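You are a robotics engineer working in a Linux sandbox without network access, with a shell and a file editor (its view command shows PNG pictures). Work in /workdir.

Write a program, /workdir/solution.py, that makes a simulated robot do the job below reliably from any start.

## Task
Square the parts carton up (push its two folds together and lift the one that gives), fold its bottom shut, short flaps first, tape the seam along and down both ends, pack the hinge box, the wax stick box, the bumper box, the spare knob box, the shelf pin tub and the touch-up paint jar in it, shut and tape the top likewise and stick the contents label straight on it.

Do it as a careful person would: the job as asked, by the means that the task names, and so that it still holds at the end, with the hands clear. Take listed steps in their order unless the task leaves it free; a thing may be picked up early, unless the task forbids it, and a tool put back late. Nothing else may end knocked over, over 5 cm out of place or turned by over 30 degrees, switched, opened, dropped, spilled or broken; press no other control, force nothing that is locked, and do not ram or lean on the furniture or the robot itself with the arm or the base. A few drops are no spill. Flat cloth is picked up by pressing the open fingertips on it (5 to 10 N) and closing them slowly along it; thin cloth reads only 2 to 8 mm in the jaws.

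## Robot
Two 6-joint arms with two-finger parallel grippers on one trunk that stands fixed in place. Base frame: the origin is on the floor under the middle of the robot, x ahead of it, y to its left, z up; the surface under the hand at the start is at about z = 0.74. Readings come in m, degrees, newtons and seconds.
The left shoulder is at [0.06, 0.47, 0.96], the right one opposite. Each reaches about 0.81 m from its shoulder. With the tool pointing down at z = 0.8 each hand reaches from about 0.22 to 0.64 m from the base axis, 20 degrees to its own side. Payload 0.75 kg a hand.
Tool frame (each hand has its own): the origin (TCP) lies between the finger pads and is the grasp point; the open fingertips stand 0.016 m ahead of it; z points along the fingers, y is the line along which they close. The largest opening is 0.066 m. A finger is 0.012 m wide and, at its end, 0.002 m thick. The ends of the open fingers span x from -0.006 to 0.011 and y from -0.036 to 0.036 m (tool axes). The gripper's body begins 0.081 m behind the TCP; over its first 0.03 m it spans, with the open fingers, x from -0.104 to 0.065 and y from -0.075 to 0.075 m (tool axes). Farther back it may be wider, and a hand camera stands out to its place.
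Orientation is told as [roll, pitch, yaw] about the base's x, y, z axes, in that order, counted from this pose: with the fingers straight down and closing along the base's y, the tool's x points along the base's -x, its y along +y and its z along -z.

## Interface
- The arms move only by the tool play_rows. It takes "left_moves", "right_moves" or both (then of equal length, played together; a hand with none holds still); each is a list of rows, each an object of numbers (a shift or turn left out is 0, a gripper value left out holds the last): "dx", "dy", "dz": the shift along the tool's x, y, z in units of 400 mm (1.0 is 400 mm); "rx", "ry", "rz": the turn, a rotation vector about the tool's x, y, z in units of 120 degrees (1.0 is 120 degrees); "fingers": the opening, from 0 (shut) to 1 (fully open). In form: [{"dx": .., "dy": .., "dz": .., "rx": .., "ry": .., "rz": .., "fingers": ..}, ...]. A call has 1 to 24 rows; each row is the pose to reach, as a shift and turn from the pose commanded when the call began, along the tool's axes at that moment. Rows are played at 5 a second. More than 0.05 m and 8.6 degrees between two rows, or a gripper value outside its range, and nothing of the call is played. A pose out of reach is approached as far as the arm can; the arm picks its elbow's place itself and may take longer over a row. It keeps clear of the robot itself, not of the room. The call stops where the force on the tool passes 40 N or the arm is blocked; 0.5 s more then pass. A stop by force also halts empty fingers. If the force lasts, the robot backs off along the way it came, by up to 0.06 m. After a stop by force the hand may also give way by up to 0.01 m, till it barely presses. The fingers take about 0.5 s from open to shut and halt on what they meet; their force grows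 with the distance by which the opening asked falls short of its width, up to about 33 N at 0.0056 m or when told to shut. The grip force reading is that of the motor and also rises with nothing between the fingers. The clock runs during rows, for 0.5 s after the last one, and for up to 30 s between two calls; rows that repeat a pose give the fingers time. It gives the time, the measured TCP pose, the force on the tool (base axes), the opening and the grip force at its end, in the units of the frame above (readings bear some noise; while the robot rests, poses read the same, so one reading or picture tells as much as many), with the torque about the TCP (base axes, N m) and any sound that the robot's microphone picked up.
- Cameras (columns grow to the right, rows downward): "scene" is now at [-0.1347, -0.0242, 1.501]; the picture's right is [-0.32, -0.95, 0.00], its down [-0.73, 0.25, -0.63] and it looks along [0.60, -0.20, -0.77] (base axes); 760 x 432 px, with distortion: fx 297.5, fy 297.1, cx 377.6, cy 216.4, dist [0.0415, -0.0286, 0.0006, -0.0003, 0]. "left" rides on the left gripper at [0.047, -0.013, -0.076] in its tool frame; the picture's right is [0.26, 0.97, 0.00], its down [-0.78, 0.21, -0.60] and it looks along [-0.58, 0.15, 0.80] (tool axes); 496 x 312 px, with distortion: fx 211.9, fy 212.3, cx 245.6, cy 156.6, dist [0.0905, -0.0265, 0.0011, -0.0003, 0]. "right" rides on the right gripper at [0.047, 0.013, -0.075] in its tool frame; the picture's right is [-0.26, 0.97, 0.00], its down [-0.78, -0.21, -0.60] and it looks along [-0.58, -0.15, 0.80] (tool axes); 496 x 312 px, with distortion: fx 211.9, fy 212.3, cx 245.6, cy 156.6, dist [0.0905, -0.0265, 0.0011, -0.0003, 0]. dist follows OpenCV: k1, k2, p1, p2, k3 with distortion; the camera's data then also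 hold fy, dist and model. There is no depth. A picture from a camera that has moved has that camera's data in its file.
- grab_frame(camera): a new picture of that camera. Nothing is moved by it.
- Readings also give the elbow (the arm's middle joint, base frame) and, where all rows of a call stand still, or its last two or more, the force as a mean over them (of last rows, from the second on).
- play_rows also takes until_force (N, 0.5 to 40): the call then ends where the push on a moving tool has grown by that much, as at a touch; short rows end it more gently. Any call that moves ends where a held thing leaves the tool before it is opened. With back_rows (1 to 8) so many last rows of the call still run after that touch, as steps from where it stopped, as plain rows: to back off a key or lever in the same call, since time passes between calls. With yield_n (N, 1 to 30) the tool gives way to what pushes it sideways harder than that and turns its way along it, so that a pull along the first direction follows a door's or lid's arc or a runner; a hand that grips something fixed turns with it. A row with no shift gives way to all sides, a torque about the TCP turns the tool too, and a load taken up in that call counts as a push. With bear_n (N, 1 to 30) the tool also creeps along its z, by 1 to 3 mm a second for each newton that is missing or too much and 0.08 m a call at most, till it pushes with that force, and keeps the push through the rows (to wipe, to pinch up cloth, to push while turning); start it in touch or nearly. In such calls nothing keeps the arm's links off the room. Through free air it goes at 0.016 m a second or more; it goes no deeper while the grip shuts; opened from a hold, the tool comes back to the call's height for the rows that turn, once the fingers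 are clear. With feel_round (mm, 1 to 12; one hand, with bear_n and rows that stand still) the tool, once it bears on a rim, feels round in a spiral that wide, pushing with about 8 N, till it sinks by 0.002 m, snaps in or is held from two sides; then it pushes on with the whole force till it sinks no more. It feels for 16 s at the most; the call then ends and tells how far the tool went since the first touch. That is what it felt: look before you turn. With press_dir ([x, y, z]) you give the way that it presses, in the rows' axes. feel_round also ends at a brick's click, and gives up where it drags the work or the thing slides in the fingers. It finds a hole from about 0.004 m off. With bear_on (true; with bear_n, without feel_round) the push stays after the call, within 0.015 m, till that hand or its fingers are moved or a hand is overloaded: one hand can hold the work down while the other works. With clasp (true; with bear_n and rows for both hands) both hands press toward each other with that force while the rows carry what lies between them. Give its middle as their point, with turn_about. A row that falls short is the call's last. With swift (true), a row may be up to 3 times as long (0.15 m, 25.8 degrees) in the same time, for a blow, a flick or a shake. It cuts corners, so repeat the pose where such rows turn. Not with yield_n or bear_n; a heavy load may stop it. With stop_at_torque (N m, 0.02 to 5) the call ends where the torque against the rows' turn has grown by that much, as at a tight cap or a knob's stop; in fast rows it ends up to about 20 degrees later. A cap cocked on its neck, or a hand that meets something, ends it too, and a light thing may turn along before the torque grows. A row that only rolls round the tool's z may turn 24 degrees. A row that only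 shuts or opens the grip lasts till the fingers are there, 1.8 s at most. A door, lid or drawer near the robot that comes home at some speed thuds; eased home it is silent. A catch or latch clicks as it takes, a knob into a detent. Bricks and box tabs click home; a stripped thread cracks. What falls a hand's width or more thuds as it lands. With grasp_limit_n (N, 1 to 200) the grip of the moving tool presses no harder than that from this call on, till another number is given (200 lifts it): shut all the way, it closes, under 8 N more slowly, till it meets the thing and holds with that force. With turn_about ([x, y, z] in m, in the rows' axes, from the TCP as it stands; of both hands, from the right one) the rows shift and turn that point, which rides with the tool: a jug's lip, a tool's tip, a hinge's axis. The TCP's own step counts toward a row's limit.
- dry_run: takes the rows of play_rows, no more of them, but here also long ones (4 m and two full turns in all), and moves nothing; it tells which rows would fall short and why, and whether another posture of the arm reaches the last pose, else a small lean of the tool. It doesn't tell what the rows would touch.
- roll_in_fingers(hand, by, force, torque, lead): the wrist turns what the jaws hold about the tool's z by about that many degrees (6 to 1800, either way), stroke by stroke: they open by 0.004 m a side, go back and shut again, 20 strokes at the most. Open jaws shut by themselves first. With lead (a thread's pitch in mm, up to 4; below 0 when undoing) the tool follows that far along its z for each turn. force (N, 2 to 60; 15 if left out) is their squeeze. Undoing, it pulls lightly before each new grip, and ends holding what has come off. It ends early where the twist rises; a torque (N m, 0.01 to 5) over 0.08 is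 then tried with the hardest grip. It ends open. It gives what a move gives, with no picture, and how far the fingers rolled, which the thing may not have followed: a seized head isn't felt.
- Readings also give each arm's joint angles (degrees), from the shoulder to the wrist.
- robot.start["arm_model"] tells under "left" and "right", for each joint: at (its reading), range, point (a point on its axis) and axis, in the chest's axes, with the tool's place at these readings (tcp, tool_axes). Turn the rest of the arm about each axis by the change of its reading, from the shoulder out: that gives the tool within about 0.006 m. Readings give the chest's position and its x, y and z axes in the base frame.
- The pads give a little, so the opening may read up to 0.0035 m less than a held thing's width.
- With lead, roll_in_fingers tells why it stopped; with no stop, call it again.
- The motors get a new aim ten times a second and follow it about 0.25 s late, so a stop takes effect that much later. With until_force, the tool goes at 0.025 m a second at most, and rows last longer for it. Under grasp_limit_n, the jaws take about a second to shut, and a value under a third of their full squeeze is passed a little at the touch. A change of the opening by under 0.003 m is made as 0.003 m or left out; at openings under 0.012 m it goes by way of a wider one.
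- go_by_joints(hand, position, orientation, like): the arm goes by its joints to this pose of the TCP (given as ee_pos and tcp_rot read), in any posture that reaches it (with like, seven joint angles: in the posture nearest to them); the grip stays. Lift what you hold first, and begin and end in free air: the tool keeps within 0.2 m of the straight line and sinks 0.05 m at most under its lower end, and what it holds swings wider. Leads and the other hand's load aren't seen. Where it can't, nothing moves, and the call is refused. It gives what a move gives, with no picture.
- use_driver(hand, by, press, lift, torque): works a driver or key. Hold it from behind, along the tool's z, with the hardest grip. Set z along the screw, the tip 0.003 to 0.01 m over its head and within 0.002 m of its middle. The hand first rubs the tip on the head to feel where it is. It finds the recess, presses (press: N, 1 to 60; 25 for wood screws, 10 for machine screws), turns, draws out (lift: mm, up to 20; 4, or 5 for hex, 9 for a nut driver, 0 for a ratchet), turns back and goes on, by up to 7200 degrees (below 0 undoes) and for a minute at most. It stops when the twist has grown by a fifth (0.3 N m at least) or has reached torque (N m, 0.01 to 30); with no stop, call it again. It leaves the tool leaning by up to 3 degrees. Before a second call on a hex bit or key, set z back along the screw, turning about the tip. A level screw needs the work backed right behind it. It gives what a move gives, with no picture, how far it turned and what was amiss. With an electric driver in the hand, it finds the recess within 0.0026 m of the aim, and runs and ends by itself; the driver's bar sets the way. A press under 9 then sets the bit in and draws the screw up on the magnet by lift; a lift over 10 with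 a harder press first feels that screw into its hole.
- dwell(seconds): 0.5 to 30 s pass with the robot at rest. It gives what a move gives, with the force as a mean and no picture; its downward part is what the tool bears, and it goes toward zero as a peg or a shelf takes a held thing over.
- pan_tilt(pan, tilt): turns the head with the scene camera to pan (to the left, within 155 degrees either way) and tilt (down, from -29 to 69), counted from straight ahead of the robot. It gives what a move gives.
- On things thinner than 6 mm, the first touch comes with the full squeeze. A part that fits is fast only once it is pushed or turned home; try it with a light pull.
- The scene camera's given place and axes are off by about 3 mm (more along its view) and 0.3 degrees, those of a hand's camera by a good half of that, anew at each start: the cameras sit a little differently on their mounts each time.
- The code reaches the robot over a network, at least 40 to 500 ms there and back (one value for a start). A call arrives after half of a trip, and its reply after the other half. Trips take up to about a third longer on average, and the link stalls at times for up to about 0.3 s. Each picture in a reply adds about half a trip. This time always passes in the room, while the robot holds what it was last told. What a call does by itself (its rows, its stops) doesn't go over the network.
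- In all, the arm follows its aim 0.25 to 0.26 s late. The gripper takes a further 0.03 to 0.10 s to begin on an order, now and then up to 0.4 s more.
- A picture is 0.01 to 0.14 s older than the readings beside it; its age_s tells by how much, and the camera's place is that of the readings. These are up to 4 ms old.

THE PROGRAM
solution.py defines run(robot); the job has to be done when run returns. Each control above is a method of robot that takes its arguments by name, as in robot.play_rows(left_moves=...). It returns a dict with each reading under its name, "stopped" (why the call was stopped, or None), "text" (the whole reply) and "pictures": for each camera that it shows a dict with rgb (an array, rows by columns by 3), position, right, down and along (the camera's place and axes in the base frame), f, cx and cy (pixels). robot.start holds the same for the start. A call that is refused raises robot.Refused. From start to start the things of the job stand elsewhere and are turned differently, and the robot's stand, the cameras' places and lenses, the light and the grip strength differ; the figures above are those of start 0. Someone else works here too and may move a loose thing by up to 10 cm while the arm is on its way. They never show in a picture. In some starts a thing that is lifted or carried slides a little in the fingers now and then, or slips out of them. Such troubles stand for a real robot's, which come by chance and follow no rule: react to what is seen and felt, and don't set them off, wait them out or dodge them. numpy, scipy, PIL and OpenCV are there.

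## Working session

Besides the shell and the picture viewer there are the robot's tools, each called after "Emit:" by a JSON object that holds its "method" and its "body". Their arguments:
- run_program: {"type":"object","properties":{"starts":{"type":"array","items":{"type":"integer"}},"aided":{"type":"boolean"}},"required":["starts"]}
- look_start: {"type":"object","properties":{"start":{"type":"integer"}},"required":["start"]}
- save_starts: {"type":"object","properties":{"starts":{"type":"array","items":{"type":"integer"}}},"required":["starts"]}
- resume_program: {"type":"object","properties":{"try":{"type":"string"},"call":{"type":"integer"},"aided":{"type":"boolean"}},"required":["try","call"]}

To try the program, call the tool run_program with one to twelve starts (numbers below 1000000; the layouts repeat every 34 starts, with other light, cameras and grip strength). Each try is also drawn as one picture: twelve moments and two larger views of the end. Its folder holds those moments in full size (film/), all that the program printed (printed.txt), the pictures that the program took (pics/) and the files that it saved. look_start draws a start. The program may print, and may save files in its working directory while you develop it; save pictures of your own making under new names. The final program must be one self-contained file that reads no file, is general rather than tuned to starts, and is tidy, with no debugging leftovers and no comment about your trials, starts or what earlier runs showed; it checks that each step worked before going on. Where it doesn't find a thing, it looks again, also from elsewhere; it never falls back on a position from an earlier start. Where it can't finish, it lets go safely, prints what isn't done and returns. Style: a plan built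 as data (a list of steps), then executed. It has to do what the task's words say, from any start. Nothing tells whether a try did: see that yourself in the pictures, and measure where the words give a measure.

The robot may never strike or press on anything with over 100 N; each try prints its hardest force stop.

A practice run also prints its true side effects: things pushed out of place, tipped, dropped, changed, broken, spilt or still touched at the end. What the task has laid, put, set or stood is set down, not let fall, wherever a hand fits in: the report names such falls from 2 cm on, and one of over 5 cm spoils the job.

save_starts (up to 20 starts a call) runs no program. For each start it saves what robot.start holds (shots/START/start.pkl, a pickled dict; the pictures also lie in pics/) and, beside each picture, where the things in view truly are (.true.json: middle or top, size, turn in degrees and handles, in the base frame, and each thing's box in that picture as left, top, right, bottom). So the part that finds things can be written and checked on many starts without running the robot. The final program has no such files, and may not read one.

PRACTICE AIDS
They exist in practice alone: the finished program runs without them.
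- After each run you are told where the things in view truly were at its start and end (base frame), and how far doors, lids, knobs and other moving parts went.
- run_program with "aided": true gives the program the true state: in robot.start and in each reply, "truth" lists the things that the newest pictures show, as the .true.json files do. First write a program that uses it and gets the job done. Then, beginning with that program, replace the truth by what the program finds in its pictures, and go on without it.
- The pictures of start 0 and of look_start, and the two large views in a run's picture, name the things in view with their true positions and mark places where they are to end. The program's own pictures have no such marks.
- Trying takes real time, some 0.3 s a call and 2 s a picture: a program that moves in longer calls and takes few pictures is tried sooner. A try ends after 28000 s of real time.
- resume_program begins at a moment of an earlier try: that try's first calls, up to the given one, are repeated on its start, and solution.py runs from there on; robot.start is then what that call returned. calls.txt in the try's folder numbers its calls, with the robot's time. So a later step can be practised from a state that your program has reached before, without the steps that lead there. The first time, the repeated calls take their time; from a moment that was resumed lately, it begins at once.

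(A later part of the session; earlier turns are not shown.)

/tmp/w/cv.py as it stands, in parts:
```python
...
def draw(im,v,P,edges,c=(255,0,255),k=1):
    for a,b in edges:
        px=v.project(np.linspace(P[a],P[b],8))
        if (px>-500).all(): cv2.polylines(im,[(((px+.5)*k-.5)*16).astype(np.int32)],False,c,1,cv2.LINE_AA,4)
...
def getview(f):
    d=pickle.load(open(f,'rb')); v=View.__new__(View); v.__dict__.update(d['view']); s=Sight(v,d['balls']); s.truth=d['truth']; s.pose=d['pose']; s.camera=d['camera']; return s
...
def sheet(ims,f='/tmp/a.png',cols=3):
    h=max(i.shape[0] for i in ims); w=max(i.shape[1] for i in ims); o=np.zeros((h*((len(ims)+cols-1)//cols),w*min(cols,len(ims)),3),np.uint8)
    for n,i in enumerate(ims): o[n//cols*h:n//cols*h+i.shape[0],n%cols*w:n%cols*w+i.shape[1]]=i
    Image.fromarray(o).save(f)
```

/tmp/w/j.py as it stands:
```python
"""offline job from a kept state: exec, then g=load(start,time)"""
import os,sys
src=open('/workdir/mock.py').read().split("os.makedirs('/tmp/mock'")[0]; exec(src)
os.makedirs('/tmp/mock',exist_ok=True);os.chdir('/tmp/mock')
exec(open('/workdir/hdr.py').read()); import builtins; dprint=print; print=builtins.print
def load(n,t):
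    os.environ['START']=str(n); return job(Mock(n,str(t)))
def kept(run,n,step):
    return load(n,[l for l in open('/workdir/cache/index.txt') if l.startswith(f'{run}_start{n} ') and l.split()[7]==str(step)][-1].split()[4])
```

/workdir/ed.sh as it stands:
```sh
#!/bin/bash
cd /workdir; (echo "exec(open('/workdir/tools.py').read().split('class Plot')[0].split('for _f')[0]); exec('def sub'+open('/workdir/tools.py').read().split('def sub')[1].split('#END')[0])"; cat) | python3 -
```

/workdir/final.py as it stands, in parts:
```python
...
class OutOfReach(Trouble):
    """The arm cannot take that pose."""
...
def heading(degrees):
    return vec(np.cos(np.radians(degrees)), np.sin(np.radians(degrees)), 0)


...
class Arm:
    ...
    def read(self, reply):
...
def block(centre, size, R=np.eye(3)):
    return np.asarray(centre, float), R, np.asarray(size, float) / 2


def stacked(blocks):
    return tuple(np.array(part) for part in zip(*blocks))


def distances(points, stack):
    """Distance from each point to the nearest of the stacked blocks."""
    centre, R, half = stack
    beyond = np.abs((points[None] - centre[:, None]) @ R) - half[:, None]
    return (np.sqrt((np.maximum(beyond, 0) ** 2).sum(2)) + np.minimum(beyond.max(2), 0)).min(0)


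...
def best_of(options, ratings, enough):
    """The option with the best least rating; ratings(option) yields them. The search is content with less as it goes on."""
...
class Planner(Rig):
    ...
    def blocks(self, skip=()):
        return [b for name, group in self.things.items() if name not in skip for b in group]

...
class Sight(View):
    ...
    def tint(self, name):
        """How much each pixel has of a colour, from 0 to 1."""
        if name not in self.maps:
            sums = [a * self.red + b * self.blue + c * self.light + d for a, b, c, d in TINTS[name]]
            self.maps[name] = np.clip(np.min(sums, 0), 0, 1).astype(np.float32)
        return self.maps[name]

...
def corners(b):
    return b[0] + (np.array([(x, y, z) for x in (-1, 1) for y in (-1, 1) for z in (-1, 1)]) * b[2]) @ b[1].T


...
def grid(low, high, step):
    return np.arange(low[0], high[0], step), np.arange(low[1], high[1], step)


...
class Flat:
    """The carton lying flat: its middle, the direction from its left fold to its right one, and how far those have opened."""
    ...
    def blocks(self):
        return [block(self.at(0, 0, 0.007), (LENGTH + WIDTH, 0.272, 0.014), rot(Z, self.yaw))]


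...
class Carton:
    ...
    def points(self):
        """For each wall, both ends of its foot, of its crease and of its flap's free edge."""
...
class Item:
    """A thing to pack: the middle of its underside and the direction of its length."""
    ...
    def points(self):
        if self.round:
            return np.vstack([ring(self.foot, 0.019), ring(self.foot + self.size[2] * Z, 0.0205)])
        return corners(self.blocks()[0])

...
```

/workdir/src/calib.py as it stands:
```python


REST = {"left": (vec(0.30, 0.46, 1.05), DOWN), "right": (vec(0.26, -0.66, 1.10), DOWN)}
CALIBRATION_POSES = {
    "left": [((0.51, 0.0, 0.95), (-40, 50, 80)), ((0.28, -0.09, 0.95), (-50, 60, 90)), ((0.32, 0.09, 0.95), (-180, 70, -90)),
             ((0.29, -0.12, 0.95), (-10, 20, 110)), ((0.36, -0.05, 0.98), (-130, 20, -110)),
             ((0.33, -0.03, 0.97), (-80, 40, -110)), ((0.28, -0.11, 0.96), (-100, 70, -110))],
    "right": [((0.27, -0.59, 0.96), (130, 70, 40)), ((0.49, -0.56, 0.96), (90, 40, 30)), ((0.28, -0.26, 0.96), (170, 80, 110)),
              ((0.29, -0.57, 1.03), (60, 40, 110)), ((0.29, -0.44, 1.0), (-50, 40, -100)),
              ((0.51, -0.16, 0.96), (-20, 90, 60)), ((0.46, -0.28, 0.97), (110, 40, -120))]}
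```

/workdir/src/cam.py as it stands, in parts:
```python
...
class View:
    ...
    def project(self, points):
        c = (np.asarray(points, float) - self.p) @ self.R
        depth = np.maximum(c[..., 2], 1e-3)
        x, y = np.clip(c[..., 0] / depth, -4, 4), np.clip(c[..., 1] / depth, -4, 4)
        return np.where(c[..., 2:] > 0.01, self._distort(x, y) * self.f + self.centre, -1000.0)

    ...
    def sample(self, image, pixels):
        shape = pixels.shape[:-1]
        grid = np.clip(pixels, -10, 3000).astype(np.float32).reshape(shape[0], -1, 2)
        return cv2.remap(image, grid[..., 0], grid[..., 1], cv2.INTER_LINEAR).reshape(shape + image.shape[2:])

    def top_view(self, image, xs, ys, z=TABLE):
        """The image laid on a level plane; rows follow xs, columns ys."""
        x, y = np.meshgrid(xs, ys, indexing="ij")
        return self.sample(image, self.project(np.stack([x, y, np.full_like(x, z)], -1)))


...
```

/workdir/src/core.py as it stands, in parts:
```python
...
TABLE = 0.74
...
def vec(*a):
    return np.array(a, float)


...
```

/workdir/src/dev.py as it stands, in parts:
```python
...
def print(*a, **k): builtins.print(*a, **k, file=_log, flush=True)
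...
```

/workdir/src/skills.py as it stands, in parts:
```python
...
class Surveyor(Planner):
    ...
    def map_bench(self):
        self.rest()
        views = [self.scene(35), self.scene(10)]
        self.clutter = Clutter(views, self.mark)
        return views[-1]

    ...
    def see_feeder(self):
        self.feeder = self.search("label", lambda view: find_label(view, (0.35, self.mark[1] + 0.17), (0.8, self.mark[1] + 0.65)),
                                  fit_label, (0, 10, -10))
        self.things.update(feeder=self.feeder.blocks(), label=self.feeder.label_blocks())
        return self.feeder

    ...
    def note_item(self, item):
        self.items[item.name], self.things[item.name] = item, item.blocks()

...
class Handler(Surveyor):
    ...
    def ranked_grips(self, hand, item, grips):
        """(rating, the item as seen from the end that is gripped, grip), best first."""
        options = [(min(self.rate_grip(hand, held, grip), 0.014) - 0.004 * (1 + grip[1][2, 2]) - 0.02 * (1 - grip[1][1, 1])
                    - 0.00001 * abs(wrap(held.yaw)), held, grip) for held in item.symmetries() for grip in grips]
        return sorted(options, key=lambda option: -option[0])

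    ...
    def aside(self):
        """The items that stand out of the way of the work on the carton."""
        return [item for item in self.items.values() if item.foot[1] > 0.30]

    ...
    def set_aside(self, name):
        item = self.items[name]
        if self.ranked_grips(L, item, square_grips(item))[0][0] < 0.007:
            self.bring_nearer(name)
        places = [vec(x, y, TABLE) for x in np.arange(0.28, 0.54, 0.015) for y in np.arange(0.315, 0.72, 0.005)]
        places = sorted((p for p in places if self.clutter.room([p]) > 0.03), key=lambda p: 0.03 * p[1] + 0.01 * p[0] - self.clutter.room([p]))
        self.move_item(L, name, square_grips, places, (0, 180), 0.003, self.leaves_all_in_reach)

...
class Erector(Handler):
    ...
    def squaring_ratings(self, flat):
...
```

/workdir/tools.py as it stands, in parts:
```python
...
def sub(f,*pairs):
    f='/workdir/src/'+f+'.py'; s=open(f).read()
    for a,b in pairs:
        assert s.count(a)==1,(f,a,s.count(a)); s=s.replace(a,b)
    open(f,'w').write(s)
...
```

View /tmp/a.png

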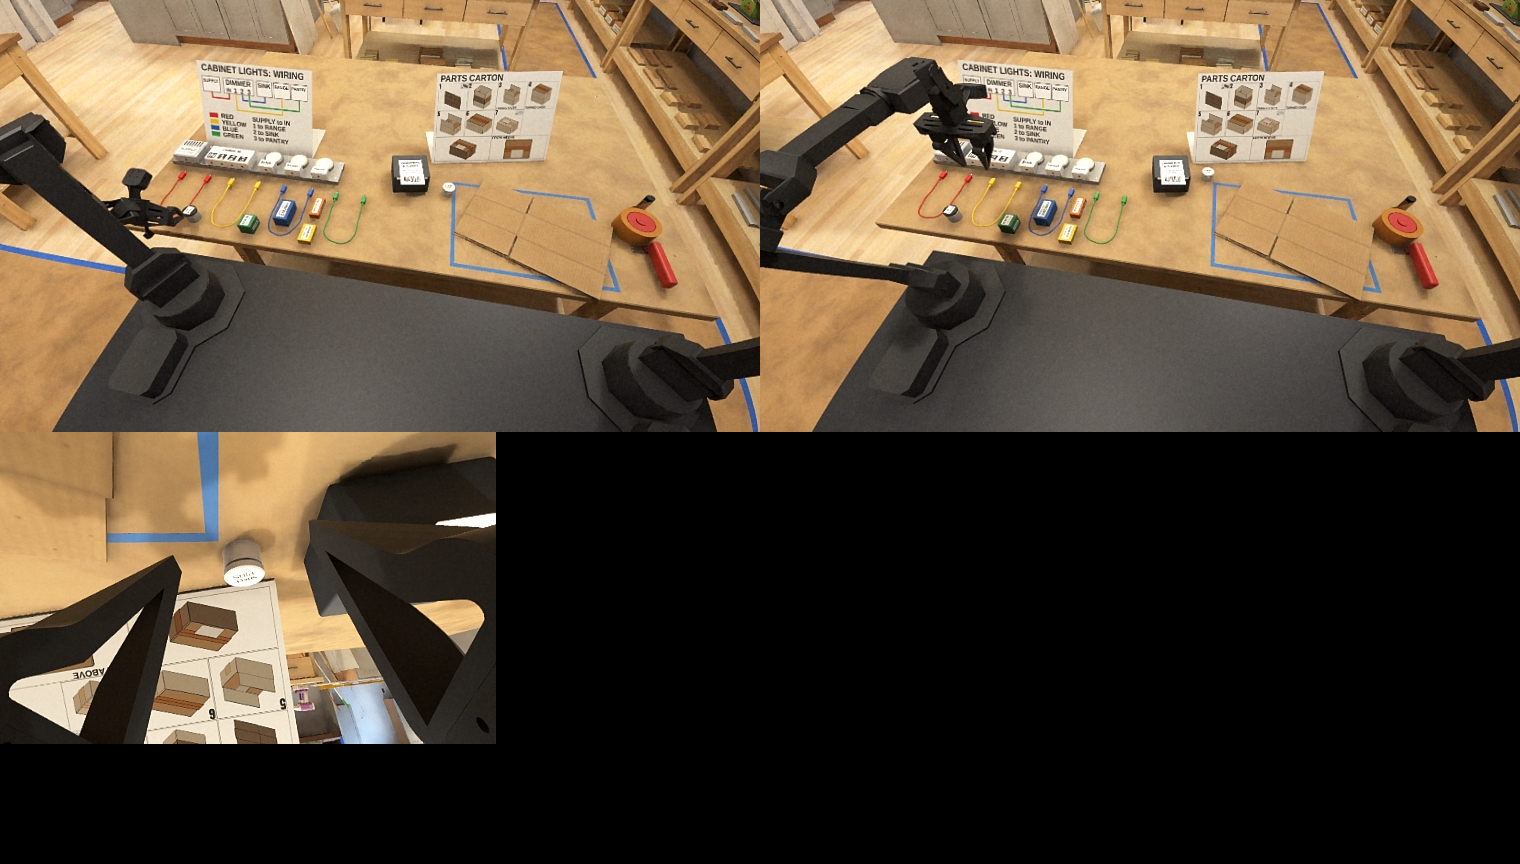

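```bash
cd /workdir && cat > /tmp/w/t43.py <<'E'
exec(open('/tmp/w/cv.py').read())
import glob
ims=[]
for n in (1,3,4,5,7,8,9,11,12,14,15,17):
    fs=sorted(glob.glob(f'/workdir/runs/087_start{n}/views/*s.pkl'))
    v=getview(fs[4]); g=kept('087',n,1)
    xs=np.arange(.4,-.05,-.002); ys=np.arange(1.0,-.4,-.002)
    P=g.mark+xs[:,None,None]*X+ys[None,:,None]*Y
    im=v.sample(v.rgb,v.project(P)).astype(np.uint8).copy()
    for x in (.18,.24,.3): cv2.line(im,(0,int((.4-x)/.002)),(len(ys),int((.4-x)/.002)),(255,0,255),1)
    for y in (-.23,0,.23,.65): cv2.line(im,(int((1-y)/.002),0),(int((1-y)/.002),20),(255,0,0),1)
    cv2.putText(im,str(n),(5,20),0,.6,(255,255,255),2)
    ims.append(im)
    if n==17: print([k for k in v.truth])
sheet(ims,cols=2)
E
python3 /tmp/w/t43.py
```

```text
['hinge box', 'inside', 'wax stick box', 'bumper box', 'spare knob box', 'shelf pin tub', 'touch-up paint jar', 'contents label', 'blue light lead', 'blue plug', 'green light lead', 'green plug', 'red tape gun', 'right bottom flap', 'back bottom flap']
```

View /tmp/a.png

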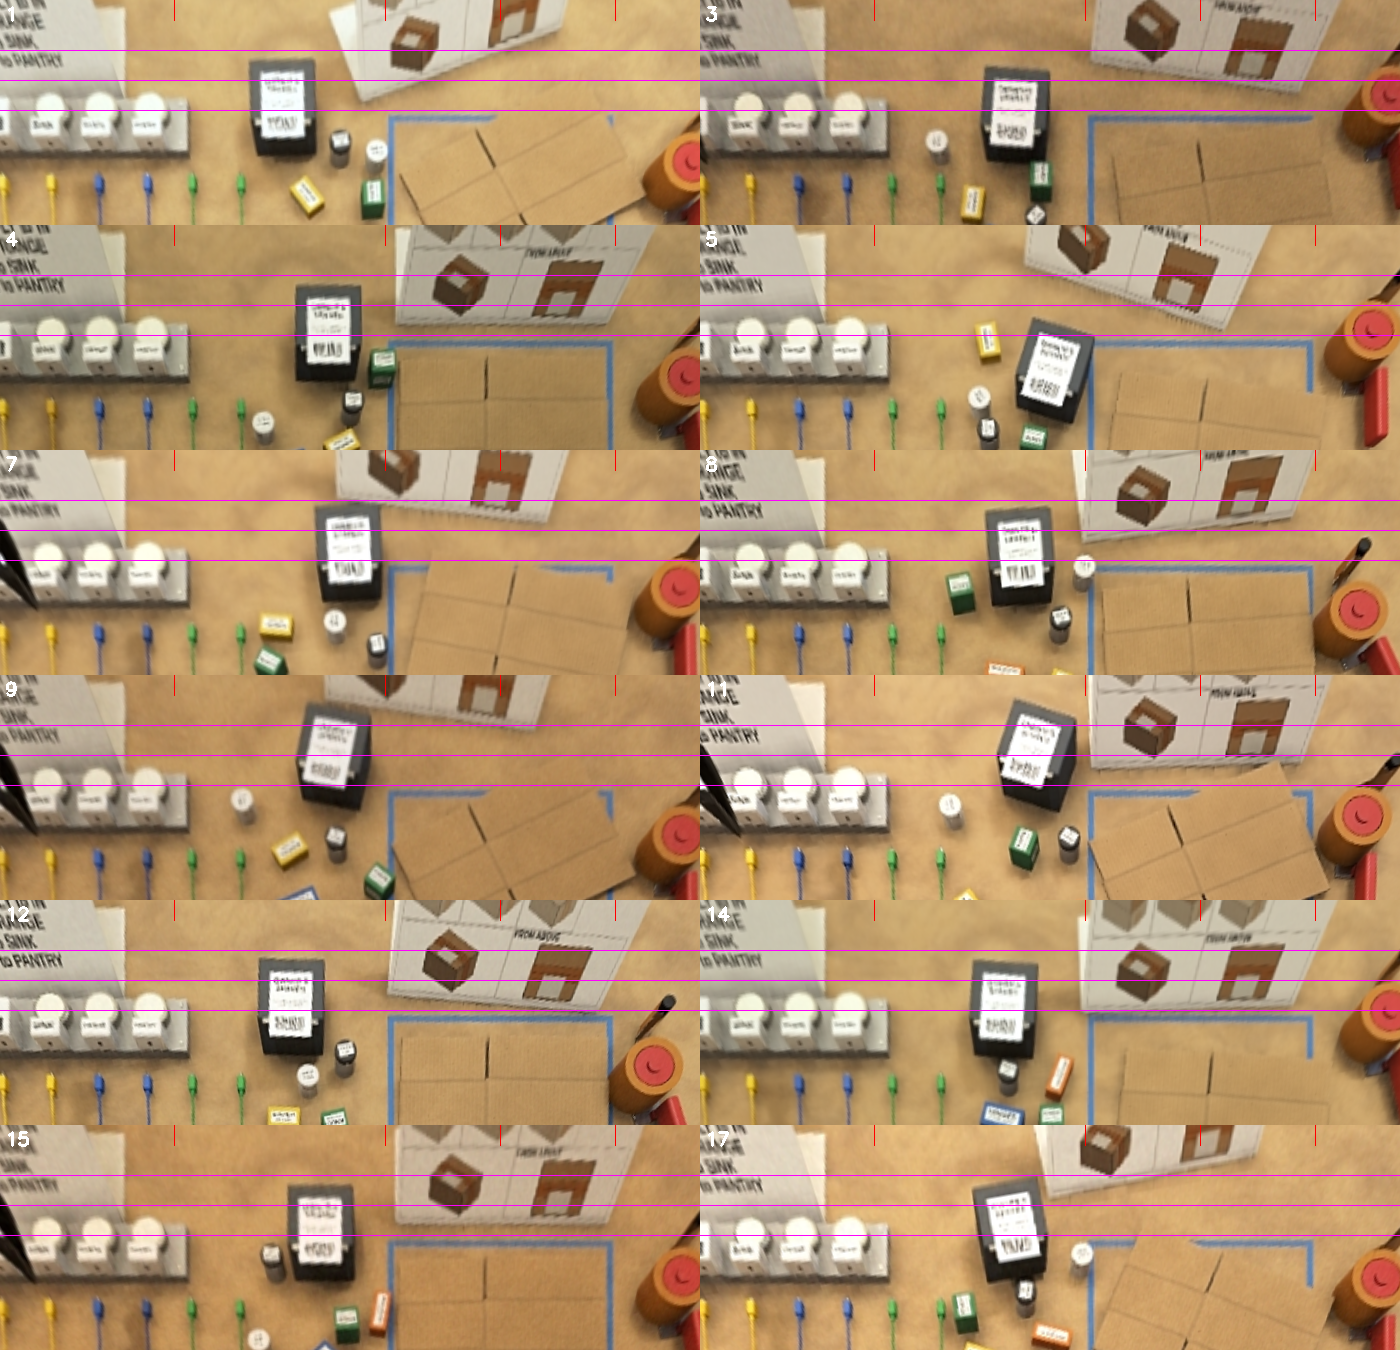

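```bash
cd /workdir && cat src/vision.py
```

```text
# ---------------------------------------------------------------- fitting shapes to pictures

# A tint is the least of some sums of a pixel's redness, blueness and lightness, counted from those of the bench, and one.
TINTS = {"blue": [(0, 2.0, 0, -0.4)], "green": [(-1.7, 0, 0, 0), (-1.7, -1.7, 0, 0)], "yellow": [(0, -1.8, 0, 0), (-2.7, -1.8, 0, 0)],
         "orange": [(3.3, 0, 0, -0.1)], "red": [(1.1, 1.1, 0, -0.15), (2.0, 0, 0, -0.3)], "grey": [(0, 4.5, 0, 0), (0, -4.5, 0, 3.0)],
         "dark": [(0, 4.5, -0.9, -0.3), (0, -4.5, 0, 3.0)],
         "white": [(0, 4.5, 0, 0), (0, -4.5, 0, 3.0), (0, 0, 1.0, 0.7)], "wood": [(4, 0, 0, 1.3), (-4, 0, 0, 1.4), (0, 4, 0, 1.6), (0, -6, 0, 1.4)]}


class Sight(View):
    """A view that knows its colours and where the arms stand in its way."""

    def __init__(self, view, balls):
        self.__dict__.update(view.__dict__)
        self.balls, self.maps = balls, {}
        logs = np.log(cv2.GaussianBlur(self.rgb.astype(np.float32), (0, 0), 0.6) + 8)
        red, blue, light = logs[..., 0] - logs[..., 1], logs[..., 2] - logs[..., 1], logs.mean(2)
        wood = (np.abs(red - 0.24) < 0.16) & (np.abs(blue + 0.42) < 0.18) & (light > 4.4)
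        usual = (0.215, -0.39, 4.95)
        self.red, self.blue, self.light = (m - (np.median(m[wood]) if wood.mean() > 0.05 else u) for m, u in zip((red, blue, light), usual))

    def balance(self, points):
        """Count the colours from those at these points, such as a carton's shaded floor."""
        pixels, self.maps = self.project(points), {}
        self.red, self.blue, self.light = (m - np.median(self.sample(m, pixels)) for m in (self.red, self.blue, self.light))

    def tint(self, name):
        """How much each pixel has of a colour, from 0 to 1."""
        if name not in self.maps:
            sums = [a * self.red + b * self.blue + c * self.light + d for a, b, c, d in TINTS[name]]
            self.maps[name] = np.clip(np.min(sums, 0), 0, 1).astype(np.float32)
        return self.maps[name]

    def sees(self, points, blocks=()):
        """Which points lie in the picture, with neither an arm nor one of the blocks before them."""
        rays = points - self.p
        far = np.linalg.norm(rays, axis=1)
        rays = rays / far[:, None]
        centres, radii = self.balls[0] - self.p, self.balls[1] + 0.003
        along = rays @ centres.T
        hidden = ((centres ** 2).sum(1) - along ** 2 < radii ** 2) & (along > 0) & (along < far[:, None])
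        seen = self.shows(self.project(points), 3) & ~hidden[:, np.linalg.norm(centres, axis=1) > radii + 0.004].any(1)
        for centre, R, half in blocks:
            ends = (np.stack([-half, half])[:, None] - (self.p - centre) @ R) / (rays @ R + 1e-12)
            enter, leave = ends.min(0).max(1), ends.max(0).min(1)
            seen &= ~((enter < leave) & (enter > 0) & (enter < far - 0.012))
        return seen


def corners(b):
    return b[0] + (np.array([(x, y, z) for x in (-1, 1) for y in (-1, 1) for z in (-1, 1)]) * b[2]) @ b[1].T


def ring(centre, radius, axes=np.eye(3)):
    return centre + radius * np.array([heading(a) for a in range(0, 360, 20)]) @ axes.T


def outline(view, points, first=0):
    """The edges round a convex part, as pairs of indices counted from first."""
    hull = first + cv2.convexHull(view.project(points).astype(np.float32), returnPoints=False)[:, 0]
    return list(zip(hull, np.roll(hull, -1)))


def edge_points(view, points, edges, blocks=(), spacing=4.0):
    """Visible places along the edges: their weights on the points, their pixels and the edges' normals there."""
    pixels, rows, directions = view.project(points), [], []
    for a, b in edges:
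        n = int(np.clip(np.linalg.norm(pixels[a] - pixels[b]) / spacing, 1, 24))
        weights = np.zeros((n, len(points)))
        weights[:, b] = (np.arange(n) + 0.5) / n
        weights[:, a] = 1 - weights[:, b]
        rows.append(weights)
        directions += [points[b] - points[a]] * n
    weights = np.vstack(rows)
    seen = view.sees(weights @ points, blocks)
    places = weights[seen] @ points
    at = view.project(places)
    along = view.project(places + 0.01 * np.array(directions)[seen]) - at
    return weights[seen], at, along[:, ::-1] * [1, -1] / (np.linalg.norm(along, axis=1)[:, None] + 1e-9)


def edge_strength(view, tint, at, normals, offsets):
    """How much like an edge the picture is at offsets (half a pixel apart) along the normals.

    For a tint that is its fall toward the outside, for "line" a dark line, for "any" a step or line in the brightness."""
    wide = np.r_[offsets[0] - np.arange(4, 0, -1) / 2, offsets, offsets[-1] + np.arange(1, 5) / 2]
    across = at[:, None] + wide[:, None] * normals[:, None]
    image, along = view.tint(tint) if tint in TINTS else view.light, normals[:, None, ::-1] * [1, -1]
    profile = np.mean([view.sample(image, across + k * along) for k in ((-1, 0, 1) if tint in TINTS else (-2, -1, 0, 1, 2))], 0)
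    step = profile[:, 2:-6] - profile[:, 6:-2]
    if tint in TINTS:
        return np.maximum(step, 0)
    line = (profile[:, :-8] + profile[:, 8:]) / 2 - profile[:, 4:-4]
    return 4 * np.tanh((np.hypot(step, line) if tint == "any" else 1.5 * np.maximum(line, 0)) / 0.6)


def fit_shape(shape, edges, x, spread, views, reaches, blocks=lambda x: ()):
    """Parameters near x for which the points shape(x) fit the pictures, and the share of their edges that is found there.

    edges(view, points) gives pairs of a tint and its edges; reaches are the ever shorter distances searched, in metres."""
    x, first = np.array(x, float), np.array(x, float)

    def misfit(x, found):
        points = shape(x)
        return np.concatenate([((view.project(weights @ points) - at) * normals).sum(1) for view, weights, at, normals in found] + [np.zeros(0)])

    for reach in reaches:
        points, found, looked = shape(x), [], 0
        for view in views:
            span = np.ceil(2 * max(1.5, reach * view.f[0] / np.linalg.norm(points.mean(0) - view.p))) / 2
            offsets = np.arange(-span, span + 0.1, 0.5)
            for tint, pairs in edges(view, points):
                weights, at, normals = edge_points(view, points, pairs, blocks(x))
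                looked += len(at)
                if len(at):
                    strength = edge_strength(view, tint, at, normals, offsets)
                    best = (strength * np.exp(-0.7 * (offsets / span) ** 2)).argmax(1)
                    near = strength ** 4 * (np.abs(offsets - offsets[best, None]) < 1.6)
                    good = strength[np.arange(len(at)), best] > 0.17
                    shift = (near @ offsets) / (near.sum(1) + 1e-12)
                    found.append((view, weights[good], (at + shift[:, None] * normals)[good], normals[good]))
        for _ in range(4):
            off = misfit(x, found)
            slopes = np.column_stack([(misfit(x + 0.02 * step, found) - off) / 0.02 for step in np.diag(spread)])
            weighted = slopes.T / (1 + (off / max(0.7, span / 4)) ** 2)
            x -= spread * np.linalg.solve(weighted @ slopes + np.eye(len(x)), weighted @ off + (x - first) / spread)
    return x, float((np.abs(misfit(x, found)) < 1.3).sum() / max(looked, 12))


def in_and_around(view, points):
    """Pixels within the outline of the points, and in a band round it."""
    hull = cv2.convexHull(view.project(points).astype(np.float32))[:, 0]
    middle, rim = hull.mean(0), np.vstack([hull + k * (np.roll(hull, 1, 0) - hull) for k in (0, 0.33, 0.67)])
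    return [middle + np.array(k)[:, None, None] * (rim - middle) for k in ((0.3, 0.55, 0.7, 0.82), (1.3, 1.5))]


def contrast(top, step, plus, minus, yaw):
    """For each place in a top view: how much higher that is at the points plus than at the points minus, turned by yaw."""
    points = np.vstack([plus, minus])
    weights = np.r_[np.full(len(plus), 1 / len(plus)), np.full(len(minus), -1 / len(minus))]
    half = int(np.linalg.norm(points[:, :2], axis=1).max() / step) + 2
    template = np.zeros((2 * half + 1,) * 2, np.float32)
    np.add.at(template, tuple(np.round((points @ rot(Z, yaw).T)[:, :2] / step).astype(int).T + half), weights)
    return cv2.filter2D(top, -1, template, borderType=cv2.BORDER_CONSTANT)


def match(top, xs, ys, plus, minus, yaws):
    """Place and yaw at which a top view has the most contrast, and that contrast."""
    scores = np.array([contrast(top, xs[1] - xs[0], plus, minus, yaw) for yaw in yaws])
    k, i, j = np.unravel_index(scores.argmax(), scores.shape)
    return vec(xs[i], ys[j], yaws[k]), float(scores.max())


def grid(low, high, step):
    return np.arange(low[0], high[0], step), np.arange(low[1], high[1], step)


def border(size, count=16):
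    """Points round a level rectangle."""
    ends = corners(block(np.zeros(3), (*size, 0)))[[0, 2, 6, 4]]
    return np.vstack([np.linspace(a, b, count, endpoint=False) for a, b in zip(ends, np.roll(ends, 1, 0))])


def peaks(image, count, apart):
    """Indices of the highest places of an image."""
    rows, columns = np.nonzero((image == ndimage.maximum_filter(image, apart)) & (image > 0.08))
    return sorted(zip(rows, columns), key=lambda at: -image[at])[:count]
```

```bash
cd /workdir && ./ed.sh <<'E'
sub('finding',('def find_gun(view, low, high):','''def find_card(view, mark):
    """The instruction card that stands behind the marked place, as a block that begins at its lower edge."""
    xs, ys = grid(mark + vec(0.1, -0.3, 0), mark + vec(0.4, 0.45, 0), 0.004)
    edge = np.linspace(-0.2 * Y, 0.2 * Y, 40)
    x, score = match(view.top_view(view.tint("grey"), xs, ys, TABLE), xs, ys, np.vstack([edge + 0.006 * X, edge + 0.014 * X]),
                     np.vstack([edge - 0.008 * X, edge - 0.02 * X, 1.2 * edge[[0, 1, 2, -3, -2, -1]] + 0.006 * X]), range(-21, 22, 3))
    if score < 0.3:
        return block(mark + vec(0.28, 0.05, 0.13), (0.2, 0.56, 0.26))
    return block(vec(*x[:2], TABLE + 0.13) + 0.1 * heading(x[2]), (0.2, 0.44, 0.26), rot(Z, x[2]))


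def find_gun(view, low, high):'''))
E
cat > /tmp/w/t43.py <<'E'
exec(open('/tmp/w/cv.py').read())
import glob
ims=[]
_m=match
def match(*a):
    r=_m(*a); print(r); return r
for n in (1,3,4,5,7,8,9,11,12,14,15,17):
    fs=sorted(glob.glob(f'/workdir/runs/087_start{n}/views/*s.pkl'))
    v=getview(fs[4]); g=kept('087',n,1)
    b=find_card(v,g.mark)
    im=v.rgb.copy(); draw(im,v,corners(b),[(0,1),(1,3),(3,2),(2,0),(0,4),(2,6)])
    ims.append(im[30:260,330:700])
sheet(ims,cols=4)
E
python3 /tmp/w/t43.py
```

```text
(array([ 0.7513, -0.2793, 21.    ]), 0.8630353808403015)
(array([ 0.7221, -0.2752, -9.    ]), 0.8705750703811646)
(array([ 0.6841, -0.3986,  0.    ]), 0.7865458726882935)
(array([  0.735 ,  -0.1865, -18.    ]), 0.8549275398254395)
(array([ 0.7539, -0.137 , -6.    ]), 0.6973668932914734)
(array([ 0.7214, -0.3214,  6.    ]), 0.8829509019851685)
(array([ 0.7956, -0.1151, -9.    ]), 0.7190433740615845)
(array([ 0.6937, -0.2379,  3.    ]), 0.845482349395752)
(array([ 0.6341, -0.3406,  0.    ]), 0.7055957913398743)
(array([ 0.6319, -0.3398,  0.    ]), 0.7383740544319153)
(array([ 0.6336, -0.2415,  0.    ]), 0.8078323006629944)
(array([ 0.7756, -0.2514, 12.    ]), 0.8455947637557983)
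```

View /tmp/a.png

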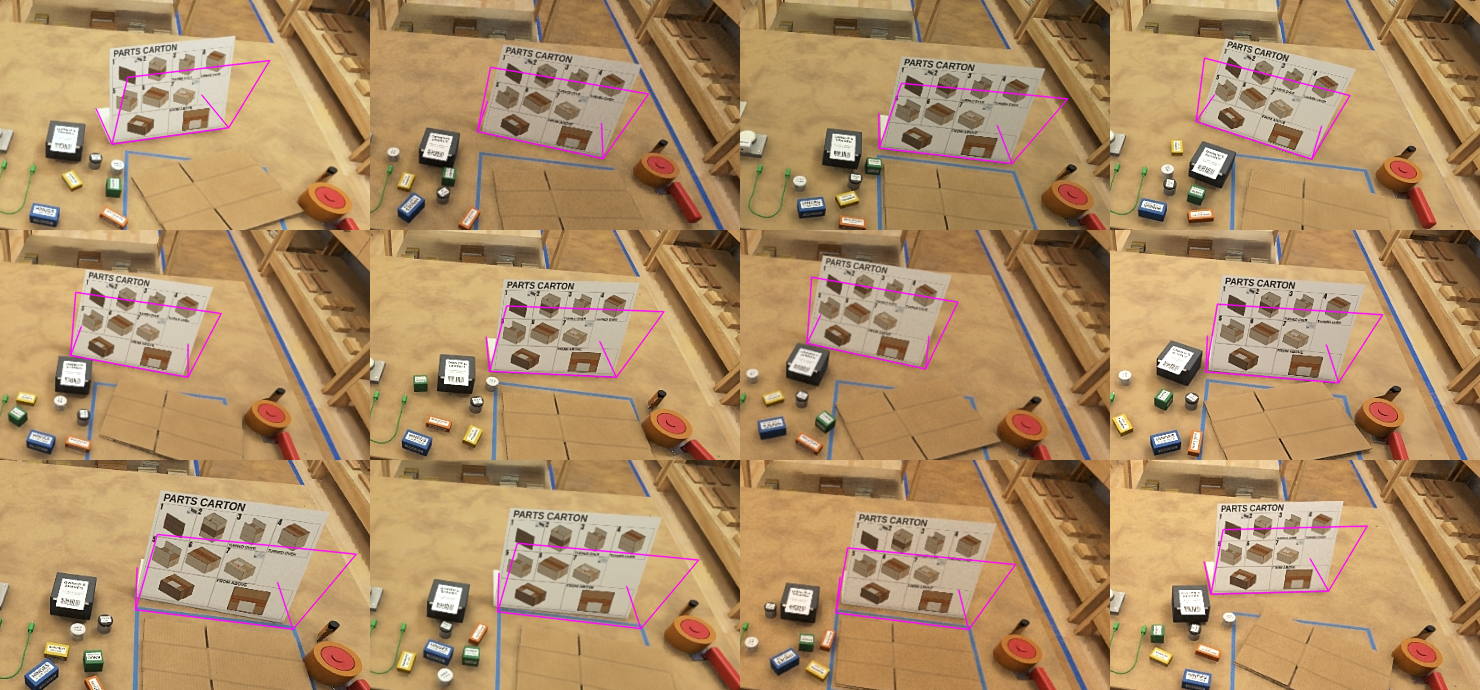

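```bash
cd /workdir && ./ed.sh <<'E'
sub('finding',('match(view.top_view(view.tint("grey"), xs, ys, TABLE), xs, ys, np.vstack([edge','match(view.top_view(view.tint("white"), xs, ys, TABLE), xs, ys, np.vstack([edge'),('range(-21, 22, 3))\n    if score < 0.3','range(-27, 28, 3))\n    if score < 0.25'))
sub('skills',('''        self.things["back of the bench"] = [block(self.mark + vec(0.28, 0, 0.13), (0.2, 0.46, 0.26)),
                                            block(self.mark + vec(0.32, 1.0, 0.14), (0.2, 0.7, 0.28))]
''','''        self.things["back of the bench"] = [block(self.mark + vec(0.32, 1.0, 0.14), (0.2, 0.7, 0.28))]
'''),('''        view = self.map_bench()
        self.see_feeder()
''','''        view = self.map_bench()
        self.things["card"] = [find_card(view, self.mark)]
        self.see_feeder()
'''),
("(-0.048, 0.04, -0.06, 0.04), (0, 6, -6, 12, 18))),","(-0.048, 0.04, -0.06, 0.11), (0, 6, -6, 12, -12))),"))
E
python3 /tmp/w/t43.py; grep -n "REST\b.*=\|CALIBRATION_POSES *=" -A3 src/calib.py src/core.py | head -30
```

```text
(array([ 0.7513, -0.2793, 21.    ]), 0.7089267373085022)
(array([ 0.7221, -0.2752, -9.    ]), 0.6820170283317566)
(array([ 0.6281, -0.3986,  0.    ]), 0.6039385795593262)
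(array([  0.735 ,  -0.1825, -18.    ]), 0.7084728479385376)
(array([ 0.7539, -0.137 , -6.    ]), 0.6550123691558838)
(array([ 0.7214, -0.3174,  6.    ]), 0.6841717958450317)
(array([ 0.7956, -0.1111, -9.    ]), 0.6617547273635864)
(array([ 0.6937, -0.2379,  3.    ]), 0.5768373012542725)
(array([ 0.6301, -0.3406,  0.    ]), 0.5451285243034363)
(array([ 0.6279, -0.3478,  0.    ]), 0.5506886839866638)
(array([ 0.6856, -0.2455,  0.    ]), 0.6392384171485901)
(array([ 0.7756, -0.2554, 12.    ]), 0.703186571598053)
src/calib.py:3:REST = {"left": (vec(0.30, 0.46, 1.05), DOWN), "right": (vec(0.26, -0.66, 1.10), DOWN)}
src/calib.py:4:CALIBRATION_POSES = {
src/calib.py-5-    "left": [((0.51, 0.0, 0.95), (-40, 50, 80)), ((0.28, -0.09, 0.95), (-50, 60, 90)), ((0.32, 0.09, 0.95), (-180, 70, -90)),
src/calib.py-6-             ((0.29, -0.12, 0.95), (-10, 20, 110)), ((0.36, -0.05, 0.98), (-130, 20, -110)),
src/calib.py-7-             ((0.33, -0.03, 0.97), (-80, 40, -110)), ((0.28, -0.11, 0.96), (-100, 70, -110))],
```

```bash
cd /workdir && ./ed.sh <<'E'
sub('finding',('grid(mark + vec(0.1, -0.3, 0), mark','grid(mark + vec(0.17, -0.3, 0), mark'))
E
python3 /tmp/w/t43.py
cat > /tmp/w/t44.py <<'E'
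exec(open('/tmp/w/cv.py').read())
import glob
rng=np.random.default_rng(1); bad=0; tot=0
for n in map(int,sys.argv[1:]):
    fs=sorted(glob.glob(f'/workdir/runs/087_start{n}/views/*s.pkl'))
    v=getview(fs[4]); g=kept('087',n,1); g.things['back of the bench']=g.things['back of the bench'][1:]; g.things['card']=[find_card(v,g.mark)]
    order=sorted(g.items.values(),key=lambda item: np.linalg.norm(item.foot - MOUNT[L][0]))
    for it0 in order:
        for k in range(4):
            while True:
                it=Item(it0.name,it0.foot+rng.uniform(.05,.1)*heading(rng.uniform(0,360)),it0.yaw)
                if distances(it.points(),stacked(g.blocks((it.name,'bench','label')))).min()>.012 and it.foot[0]>g.mark[0]-.17: break
            g.note_item(it); tot+=1
            r=[]
            for h,gr,need in ((L,square_grips,.007),(R,square_grips,.002),(L,slanting_grips,.002),(R,slanting_grips,.002)):
                r.append(g.ranked_grips(h,it,gr(it))[0][0])
                if r[-1]>need: break
            else:
                bad+=1; print(n,it.name,it.foot[:2].round(3),round(it.yaw),np.round(r,3),'feeder',((it.foot-g.feeder.middle)@g.feeder.axes)[:2].round(3),[round(np.linalg.norm((it.foot-MOUNT[h][0])[:2]),2) for h in HANDS],flush=True)
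        del g.things[it0.name]
print(bad,tot)
E
(python3 /tmp/w/t44.py 1 3 4 5 7 8 > /tmp/w/o1 2>&1 &  python3 /tmp/w/t44.py 9 11 12 14 15 17 > /tmp/w/o2 2>&1; wait); cat /tmp/w/o1 /tmp/w/o2
```

```text
(array([ 0.7493, -0.2753, 21.    ]), 0.7077584862709045)
(array([ 0.7201, -0.2832, -9.    ]), 0.684448778629303)
(array([ 0.6821, -0.3986,  0.    ]), 0.5666234493255615)
(array([  0.733 ,  -0.1905, -18.    ]), 0.7060331702232361)
(array([ 0.7559, -0.121 , -9.    ]), 0.6533843874931335)
(array([ 0.7194, -0.3174,  6.    ]), 0.6800100207328796)
(array([ 0.7976, -0.1031, -9.    ]), 0.6576344966888428)
(array([ 0.6957, -0.2499,  3.    ]), 0.575037956237793)
(array([ 0.6721, -0.3206, -6.    ]), 0.5575855374336243)
(array([ 0.6539, -0.3078,  0.    ]), 0.6635743379592896)
(array([ 0.6836, -0.2495,  0.    ]), 0.6234099268913269)
(array([ 0.7736, -0.2474, 12.    ]), 0.701524019241333)
1 wax stick box [ 0.433 -0.065] 60 [-1.001 -0.016 -0.011 -0.01 ] feeder [-0.159 -0.146] [np.float64(0.65), np.float64(0.55)]
1 touch-up paint jar [ 0.65  -0.042] 0 [-1.    -0.006 -1.    -0.   ] feeder [ 0.058 -0.127] [np.float64(0.78), np.float64(0.73)]
1 touch-up paint jar [ 0.64  -0.009] 0 [-1. -1. -1. -1.] feeder [ 0.049 -0.094] [np.float64(0.75), np.float64(0.74)]
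4 bumper box [ 0.503 -0.095] 118 [-0.003 -0.007 -0.001  0.   ] feeder [-0.088 -0.051] [np.float64(0.71), np.float64(0.58)]
5 bumper box [0.731 0.055] 14 [-1. -1. -1. -1.] feeder [0.174 0.155] [np.float64(0.79), np.float64(0.86)]
5 144
9 hinge box [0.473 0.164] 110 [-0.009 -1.001  0.    -1.001] feeder [-0.178  0.045] [np.float64(0.52), np.float64(0.76)]
14 bumper box [0.431 0.125] -8 [-0.004 -1.     0.    -0.016] feeder [-0.16   0.067] [np.float64(0.51), np.float64(0.7)]
17 shelf pin tub [ 0.692 -0.107] 0 [-1.    -1.    -1.    -0.001] feeder [ 0.067 -0.152] [np.float64(0.86), np.float64(0.73)]
3 144
```

```bash
cd /workdir && ./ed.sh <<'E'
sub('things',('map(item.grip, (20, 35, 48))','map(item.grip, (20, 35, 48, 60))'))
sub('skills',('''        waiting = [item for item in self.items.values() if item not in self.aside()]
        if waiting:
            self.set_aside(min(waiting, key=lambda item: np.linalg.norm(item.foot - MOUNT[L][0])).name)
''','''        waiting = [item for item in self.items.values() if item not in self.aside()]
        if waiting:
            self.set_aside(min(waiting, key=lambda item: (self.awkward[item.name], np.linalg.norm(item.foot - MOUNT[L][0]))).name)
'''),
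('spots.append(rating > 0.002 and','spots.append(rating > 0.002 - 0.003 * min(self.awkward[name], 3) and'),
('''            raise OutOfReach(f"the {hand} hand finds no grip on the {name}")
''','''            self.awkward[name] += 1
            raise OutOfReach(f"the {hand} hand finds no grip on the {name}")
'''),
('''        self.carton = self.placed = self.placed_for = None
''','''        self.carton = self.placed = self.placed_for = None
        self.awkward = dict.fromkeys(ITEMS, 0)
'''),
('''        _, goal = best_of((Flat(*at)''','''        rating, goal = best_of((Flat(*at)'''),
('''            if flat.angle > 10 or np.linalg.norm(flat.middle - goal.middle) < 0.008 and abs(flat.yaw - goal.yaw) < 3:
''','''            there = np.linalg.norm(flat.middle - goal.middle) < 0.008 and abs(flat.yaw - goal.yaw) < 3
            if flat.angle > 10 or there and min(self.squaring_ratings(flat)) > min(rating, 0.008) - 0.006:
'''))
E
sed -i 's/\n                          self.squaring_ratings/XX/' src/skills.py; grep -n "self.squaring_ratings, 0.012" src/skills.py
cat > /tmp/w/t45.py <<'E'
exec(open('/tmp/w/cv.py').read())
import glob
for n,name,p,yaw in ((1,JAR,(.65,-.042),0),(1,JAR,(.64,-.009),0),(17,TUB,(.692,-.107),0),(17,TUB,(.666,-.096),0),(5,BUMPERS,(.731,.055),14)):
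    fs=sorted(glob.glob(f'/workdir/runs/087_start{n}/views/*s.pkl'))
    v=getview(fs[4]); g=kept('087',n,1); g.things['back of the bench']=g.things['back of the bench'][1:]; g.things['card']=[find_card(v,g.mark)]
    for k in ITEMS: del g.things[k]
    it=Item(name,(*p,TABLE),yaw); g.note_item(it)
    print(n,name,p,[round(g.ranked_grips(h,it,gr(it))[0][0],4) for h,gr in ((L,square_grips),(R,square_grips),(L,slanting_grips),(R,slanting_grips))])
E
python3 /tmp/w/t45.py
```

```text
324:                          self.squaring_ratings, 0.012)
1 touch-up paint jar (0.65, -0.042) [np.float64(-1.0), np.float64(-0.0037), np.float64(-1.0002), np.float64(-0.0003)]
1 touch-up paint jar (0.64, -0.009) [np.float64(-1.0), np.float64(-1.0), np.float64(-1.0002), np.float64(-1.0002)]
17 shelf pin tub (0.692, -0.107) [np.float64(-1.0), np.float64(-1.0), np.float64(-1.0002), np.float64(-0.0005)]
17 shelf pin tub (0.666, -0.096) [np.float64(-1.0), np.float64(0.0049), np.float64(-1.0002), np.float64(0.0044)]
5 bumper box (0.731, 0.055) [np.float64(-1.0001), np.float64(-1.0001), np.float64(-1.0004), np.float64(-1.0004)]
```

```bash
cd /workdir && grep -n '== 11' runs/087_start1/log.txt; awk '/== 11 /{f=1} f' runs/087_start1/log.txt | cut -c1-200 | sed -n 1,95p; sed -n 560,580p runs/087_start1/calls.txt | cut -c1-200
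```

```text
199:== 11 tape the bottom t=1059 real 981
== 11 tape the bottom t=1059 real 981
#491 see carton at [ 0.379 -0.124] -64.1 sh 3 fl [87. 46.] [0.85]
#492 see carton at [ 0.379 -0.124] -63.5 sh 3 fl [85. 46.] [0.84]
#495 see tape gun [1. 2.] -1 [0.82 0.98]
  tilt 8
   !! call 499 gap 150 margin 3
#500 see tape gun [1. 2.] -1 [0.83 0.98]
  tilt 8
   !! call 501 gap 150 margin 3
   !! call 502 gap 150 margin 3
#503 see tape gun [-1.  1.] -0 [0.67]
  tilt 8
   !! call 504 gap 146 margin 4
   !! call 505 gap 146 margin 4
#506 gun r p[ 0.437 -0.715  0.773] e[-0. -0.  1.] dq[ 0.  -0.1  0.1 -0.3  0.1  0.5] F[-0. -1. -0.] o0.0461
  gun 0.023 33.2
#508  r p[ 0.435 -0.708  0.779] e[-2.  1. -3.] dq[ 0.   0.2  0.5 -0.1  0.5  0.6] F[ 2. -1. -5.] o0.0221
   true   [0.0542 0.     0.0031] [-0.  -1.6 -0. ]
#510  r p[ 0.427 -0.625  0.824] e[-0. -1. -1.] dq[-0.1 -0.1  0.1  0.   0.4 -0.2] F[0. 1. 0.] o0.0218
   true   [0.054  0.     0.0034] [ 0.  -3.3  0. ]
#511  r p[ 0.427 -0.626  0.881] e[-0. -1. -4.] dq[-0.2  0.6  0.1 -0.3  0.4 -0.2] F[-1.  0. -6.] o0.0218
   true   [0.0539 0.     0.0033] [ 0.  -3.7 -0. ]
#517 see carton at [ 0.378 -0.124] -64.6 sh 3 fl [90. 46.] err [-1.  2.  1.] -0.1 sh 2.1 true 88 44 46 [0.82]
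#520 see carton at [ 0.378 -0.124] -64.5 sh 3 fl [91. 46.] err [-0.  2.  1.] -0.1 sh 1.7 true 88 88 44 46 [0.85]
#523 press l p[ 0.342 -0.05   0.945] e[-2.  2.  1.] dq[-0.1 -0.4  0.3  0.3  0.4 -0.1] F[-2.  6. 13.] o0.065
#523  C[0.299, -0.161, 0.877] y-65 t90 lb=90 fb=90 bb=90 rb=90 lw=89 
#524 see carton at [ 0.378 -0.124] -64.2 sh 4 fl [90. 90.] err [0. 1. 0.] 0.5 sh 2.5 true 90 90 90 90 [0.95]
  gun grip [0.0519 0.     0.0046] [ 0.  -2.2  0. ] 0.65
   true   [0.0537 0.     0.0026] [ 0.  -4.1 -0. ]
529 r(173,10,-27) lean -65 e[ 0.  0. -6.] F[ 4.  4. -7.] o0.0218
530 r(161,9,-53) lean -66 e[-2. -0. -3.] F[-0. -1. -5.] o0.0218
531 r(142,9,-63) lean -66 e[-1. -1. -3.] F[-2. -3. -6.] o0.0218
533 r(136,11,-61) lean -66 e[ 1. -1. -2.] F[ 9. -0. -6.] o0.0218
   >> 534 ['heard: rip']
534 r(135,6,-16) lean -64 e[-1. -0. -4.] F[ 6.  1. -7.] o0.0218
   >> 535 ['heard: rip']
535 r(150,11,19) lean -39 e[ 1.  4. -1.] F[ 4.  2. -5.] o0.0218
536 r(111,12,28) lean 1 e[0. 3. 1.] F[ 0.  2. -1.] o0.0218
   >> 539 ['heard: rip']
539 r(112,2,13) lean 1 e[ 1. -2. -1.] F[1. 3. 5.] o0.0218
   >> 540 ['heard: rip, rip']
540 r(35,4,13) lean 6 e[ 3. -2. -2.] F[-2.  1. -0.] o0.0218
#548 press l p[ 0.405 -0.026  0.936] e[-3.  1. -3.] dq[-0.2 -0.3  0.9  0.2 -0.2  0. ] F[-11.  10.  12.] o0.0
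#548  C[0.299, -0.161, 0.876] y-64 t90 lb=90 bb=90 fb=90 rb=90 lw=89 
  gun grip [0.0535 0.     0.0037] [ 0.  -0.1  0. ] 0.59
   true   [0.055  0.     0.0014] [ 0.  -2.6  0. ]
   >> 551 ['heard: rip, rip, rip']
551 r(-103,5,12) lean 11 e[ 3. -1. -1.] F[ 2. -1. -1.] o0.0218
552 r(-111,5,28) lean 25 e[ 3. -2.  1.] F[ 7. -4. -7.] o0.0218
553 r(-151,4,21) lean 55 e[ 1. -1.  6.] F[-6.  2. -4.] o0.0218
554 r(-150,4,-9) lean 69 e[ 0. -2.  6.] F[ 1. -1. -4.] o0.0218
   >> 558 ['heard: rip']
558 r(-133,7,-23) lean 71 e[  1.   1. -12.] F[-10.   4.  -7.] o0.0218
   >> 559 ['heard: rip']
559 r(-132,5,-63) lean 71 e[ 1.  0. -2.] F[-9.  2. -4.] o0.0218
560 r(-157,4,-64) lean 64 e[-1. -1. -3.] F[-6.  2. -5.] o0.0218
561 r(-161,4,-35) lean 51 e[ -2.   1. -12.] F[-14.   6.  -6.] o0.0218
562 r(-161,6,-7) lean 35 e[-1.  1. -9.] F[-1.  2. -6.] o0.0218
563 r(-162,6,20) lean 20 e[ -3.   2. -11.] F[-2.  1. -6.] o0.0218
   >> 564 ['heard: snap']
564 r(-162,5,62) lean 10 e[-3.  2. -9.] F[ 2.  0. -6.] o0.0218
  tilt 8
  gun grip [0.0411 0.     0.0157] [  0.  -35.5   0. ] 0.3
   true   [0.0054 0.     0.0233] [  0.  -51.1   0. ]
  tilt 8
   >> 574 ['stopped in row 9 (right hand): the held thing left the tool; the commanded pose is now the measured one']
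Trouble: something slipped out of the right hand
#582 see hinge box [3. 3.] 5 [0.91 0.92]
#582 see wax stick box [1. 4.] 0 [0.76 0.81]
#582 see bumper box [2. 4.] 0 [0.54 0.7 ]
#582 see spare knob box [4. 4.] 9 [0.7  0.77]
#582 see shelf pin tub [2. 1.] 0 [0.92 0.87]
#582 see touch-up paint jar [0. 3.] 0 [0.94 0.94]
#585 see carton at [ 0.38  -0.125] -63.1 sh 3 fl [90. 90.] [0.98]
#586 see carton at [ 0.38  -0.125] -63.1 sh 3 fl [90. 90.] [0.99]
#587 see carton at [ 0.38  -0.125] -63.0 sh 3 fl [90. 90.] [0.97]
#590 see tape gun [15. -7.] -13 [0.55 0.58]
#593 see tape gun [15. -8.] -13 [0.54 0.53]
#596 see tape gun [15. -6.] -13 [0.56 0.55]
Trouble: cannot find the tape gun
#599 see hinge box [3. 3.] 5 [0.91 0.92]
#599 see wax stick box [1. 4.] 0 [0.76 0.81]
#599 see bumper box [2. 4.] 0 [0.54 0.69]
#599 see spare knob box [5. 4.] 9 [0.64 0.78]
#599 see shelf pin tub [2. 1.] 0 [0.92 0.87]
#599 see touch-up paint jar [0. 3.] 0 [0.95 0.94]
#602 see carton at [ 0.38  -0.125] -63.2 sh 3 fl [90. 90.] [0.99]
#603 see carton at [ 0.38  -0.125] -63.1 sh 3 fl [90. 90.] [0.97]
#604 see carton at [ 0.38  -0.125] -63.2 sh 3 fl [90. 90.] [0.99]
#607 see tape gun [14. -7.] -13 [0.55 0.53]
#610 see tape gun [ 7. -4.] -12 [0.55 0.55]
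#613 see tape gun [ 4. -2.] -11 [0.56 0.53]
Trouble: cannot find the tape gun
#616 see hinge box [3. 3.] 5 [0.91 0.92]
#616 see wax stick box [1. 4.] -0 [0.76 0.81]
560 1200.5 s play_rows
561 1203.3 s play_rows
562 1205.9 s play_rows
563 1208.5 s play_rows
564 1210.9 s play_rows
565 1213.7 s play_rows
566 1216.2 s play_rows
567 1221.8 s play_rows
568 1223.2 s play_rows
569 1225.6 s play_rows
570 1225.9 s grab_frame
571 1226.3 s grab_frame
572 1228.3 s play_rows
573 1229.7 s play_rows
574 1232.6 s play_rows
575 1237.2 s play_rows
576 1239.9 s play_rows
577 1241.4 s go_by_joints
578 1242.4 s go_by_joints
579 1247.5 s play_rows
580 1249.1 s pan_tilt
```

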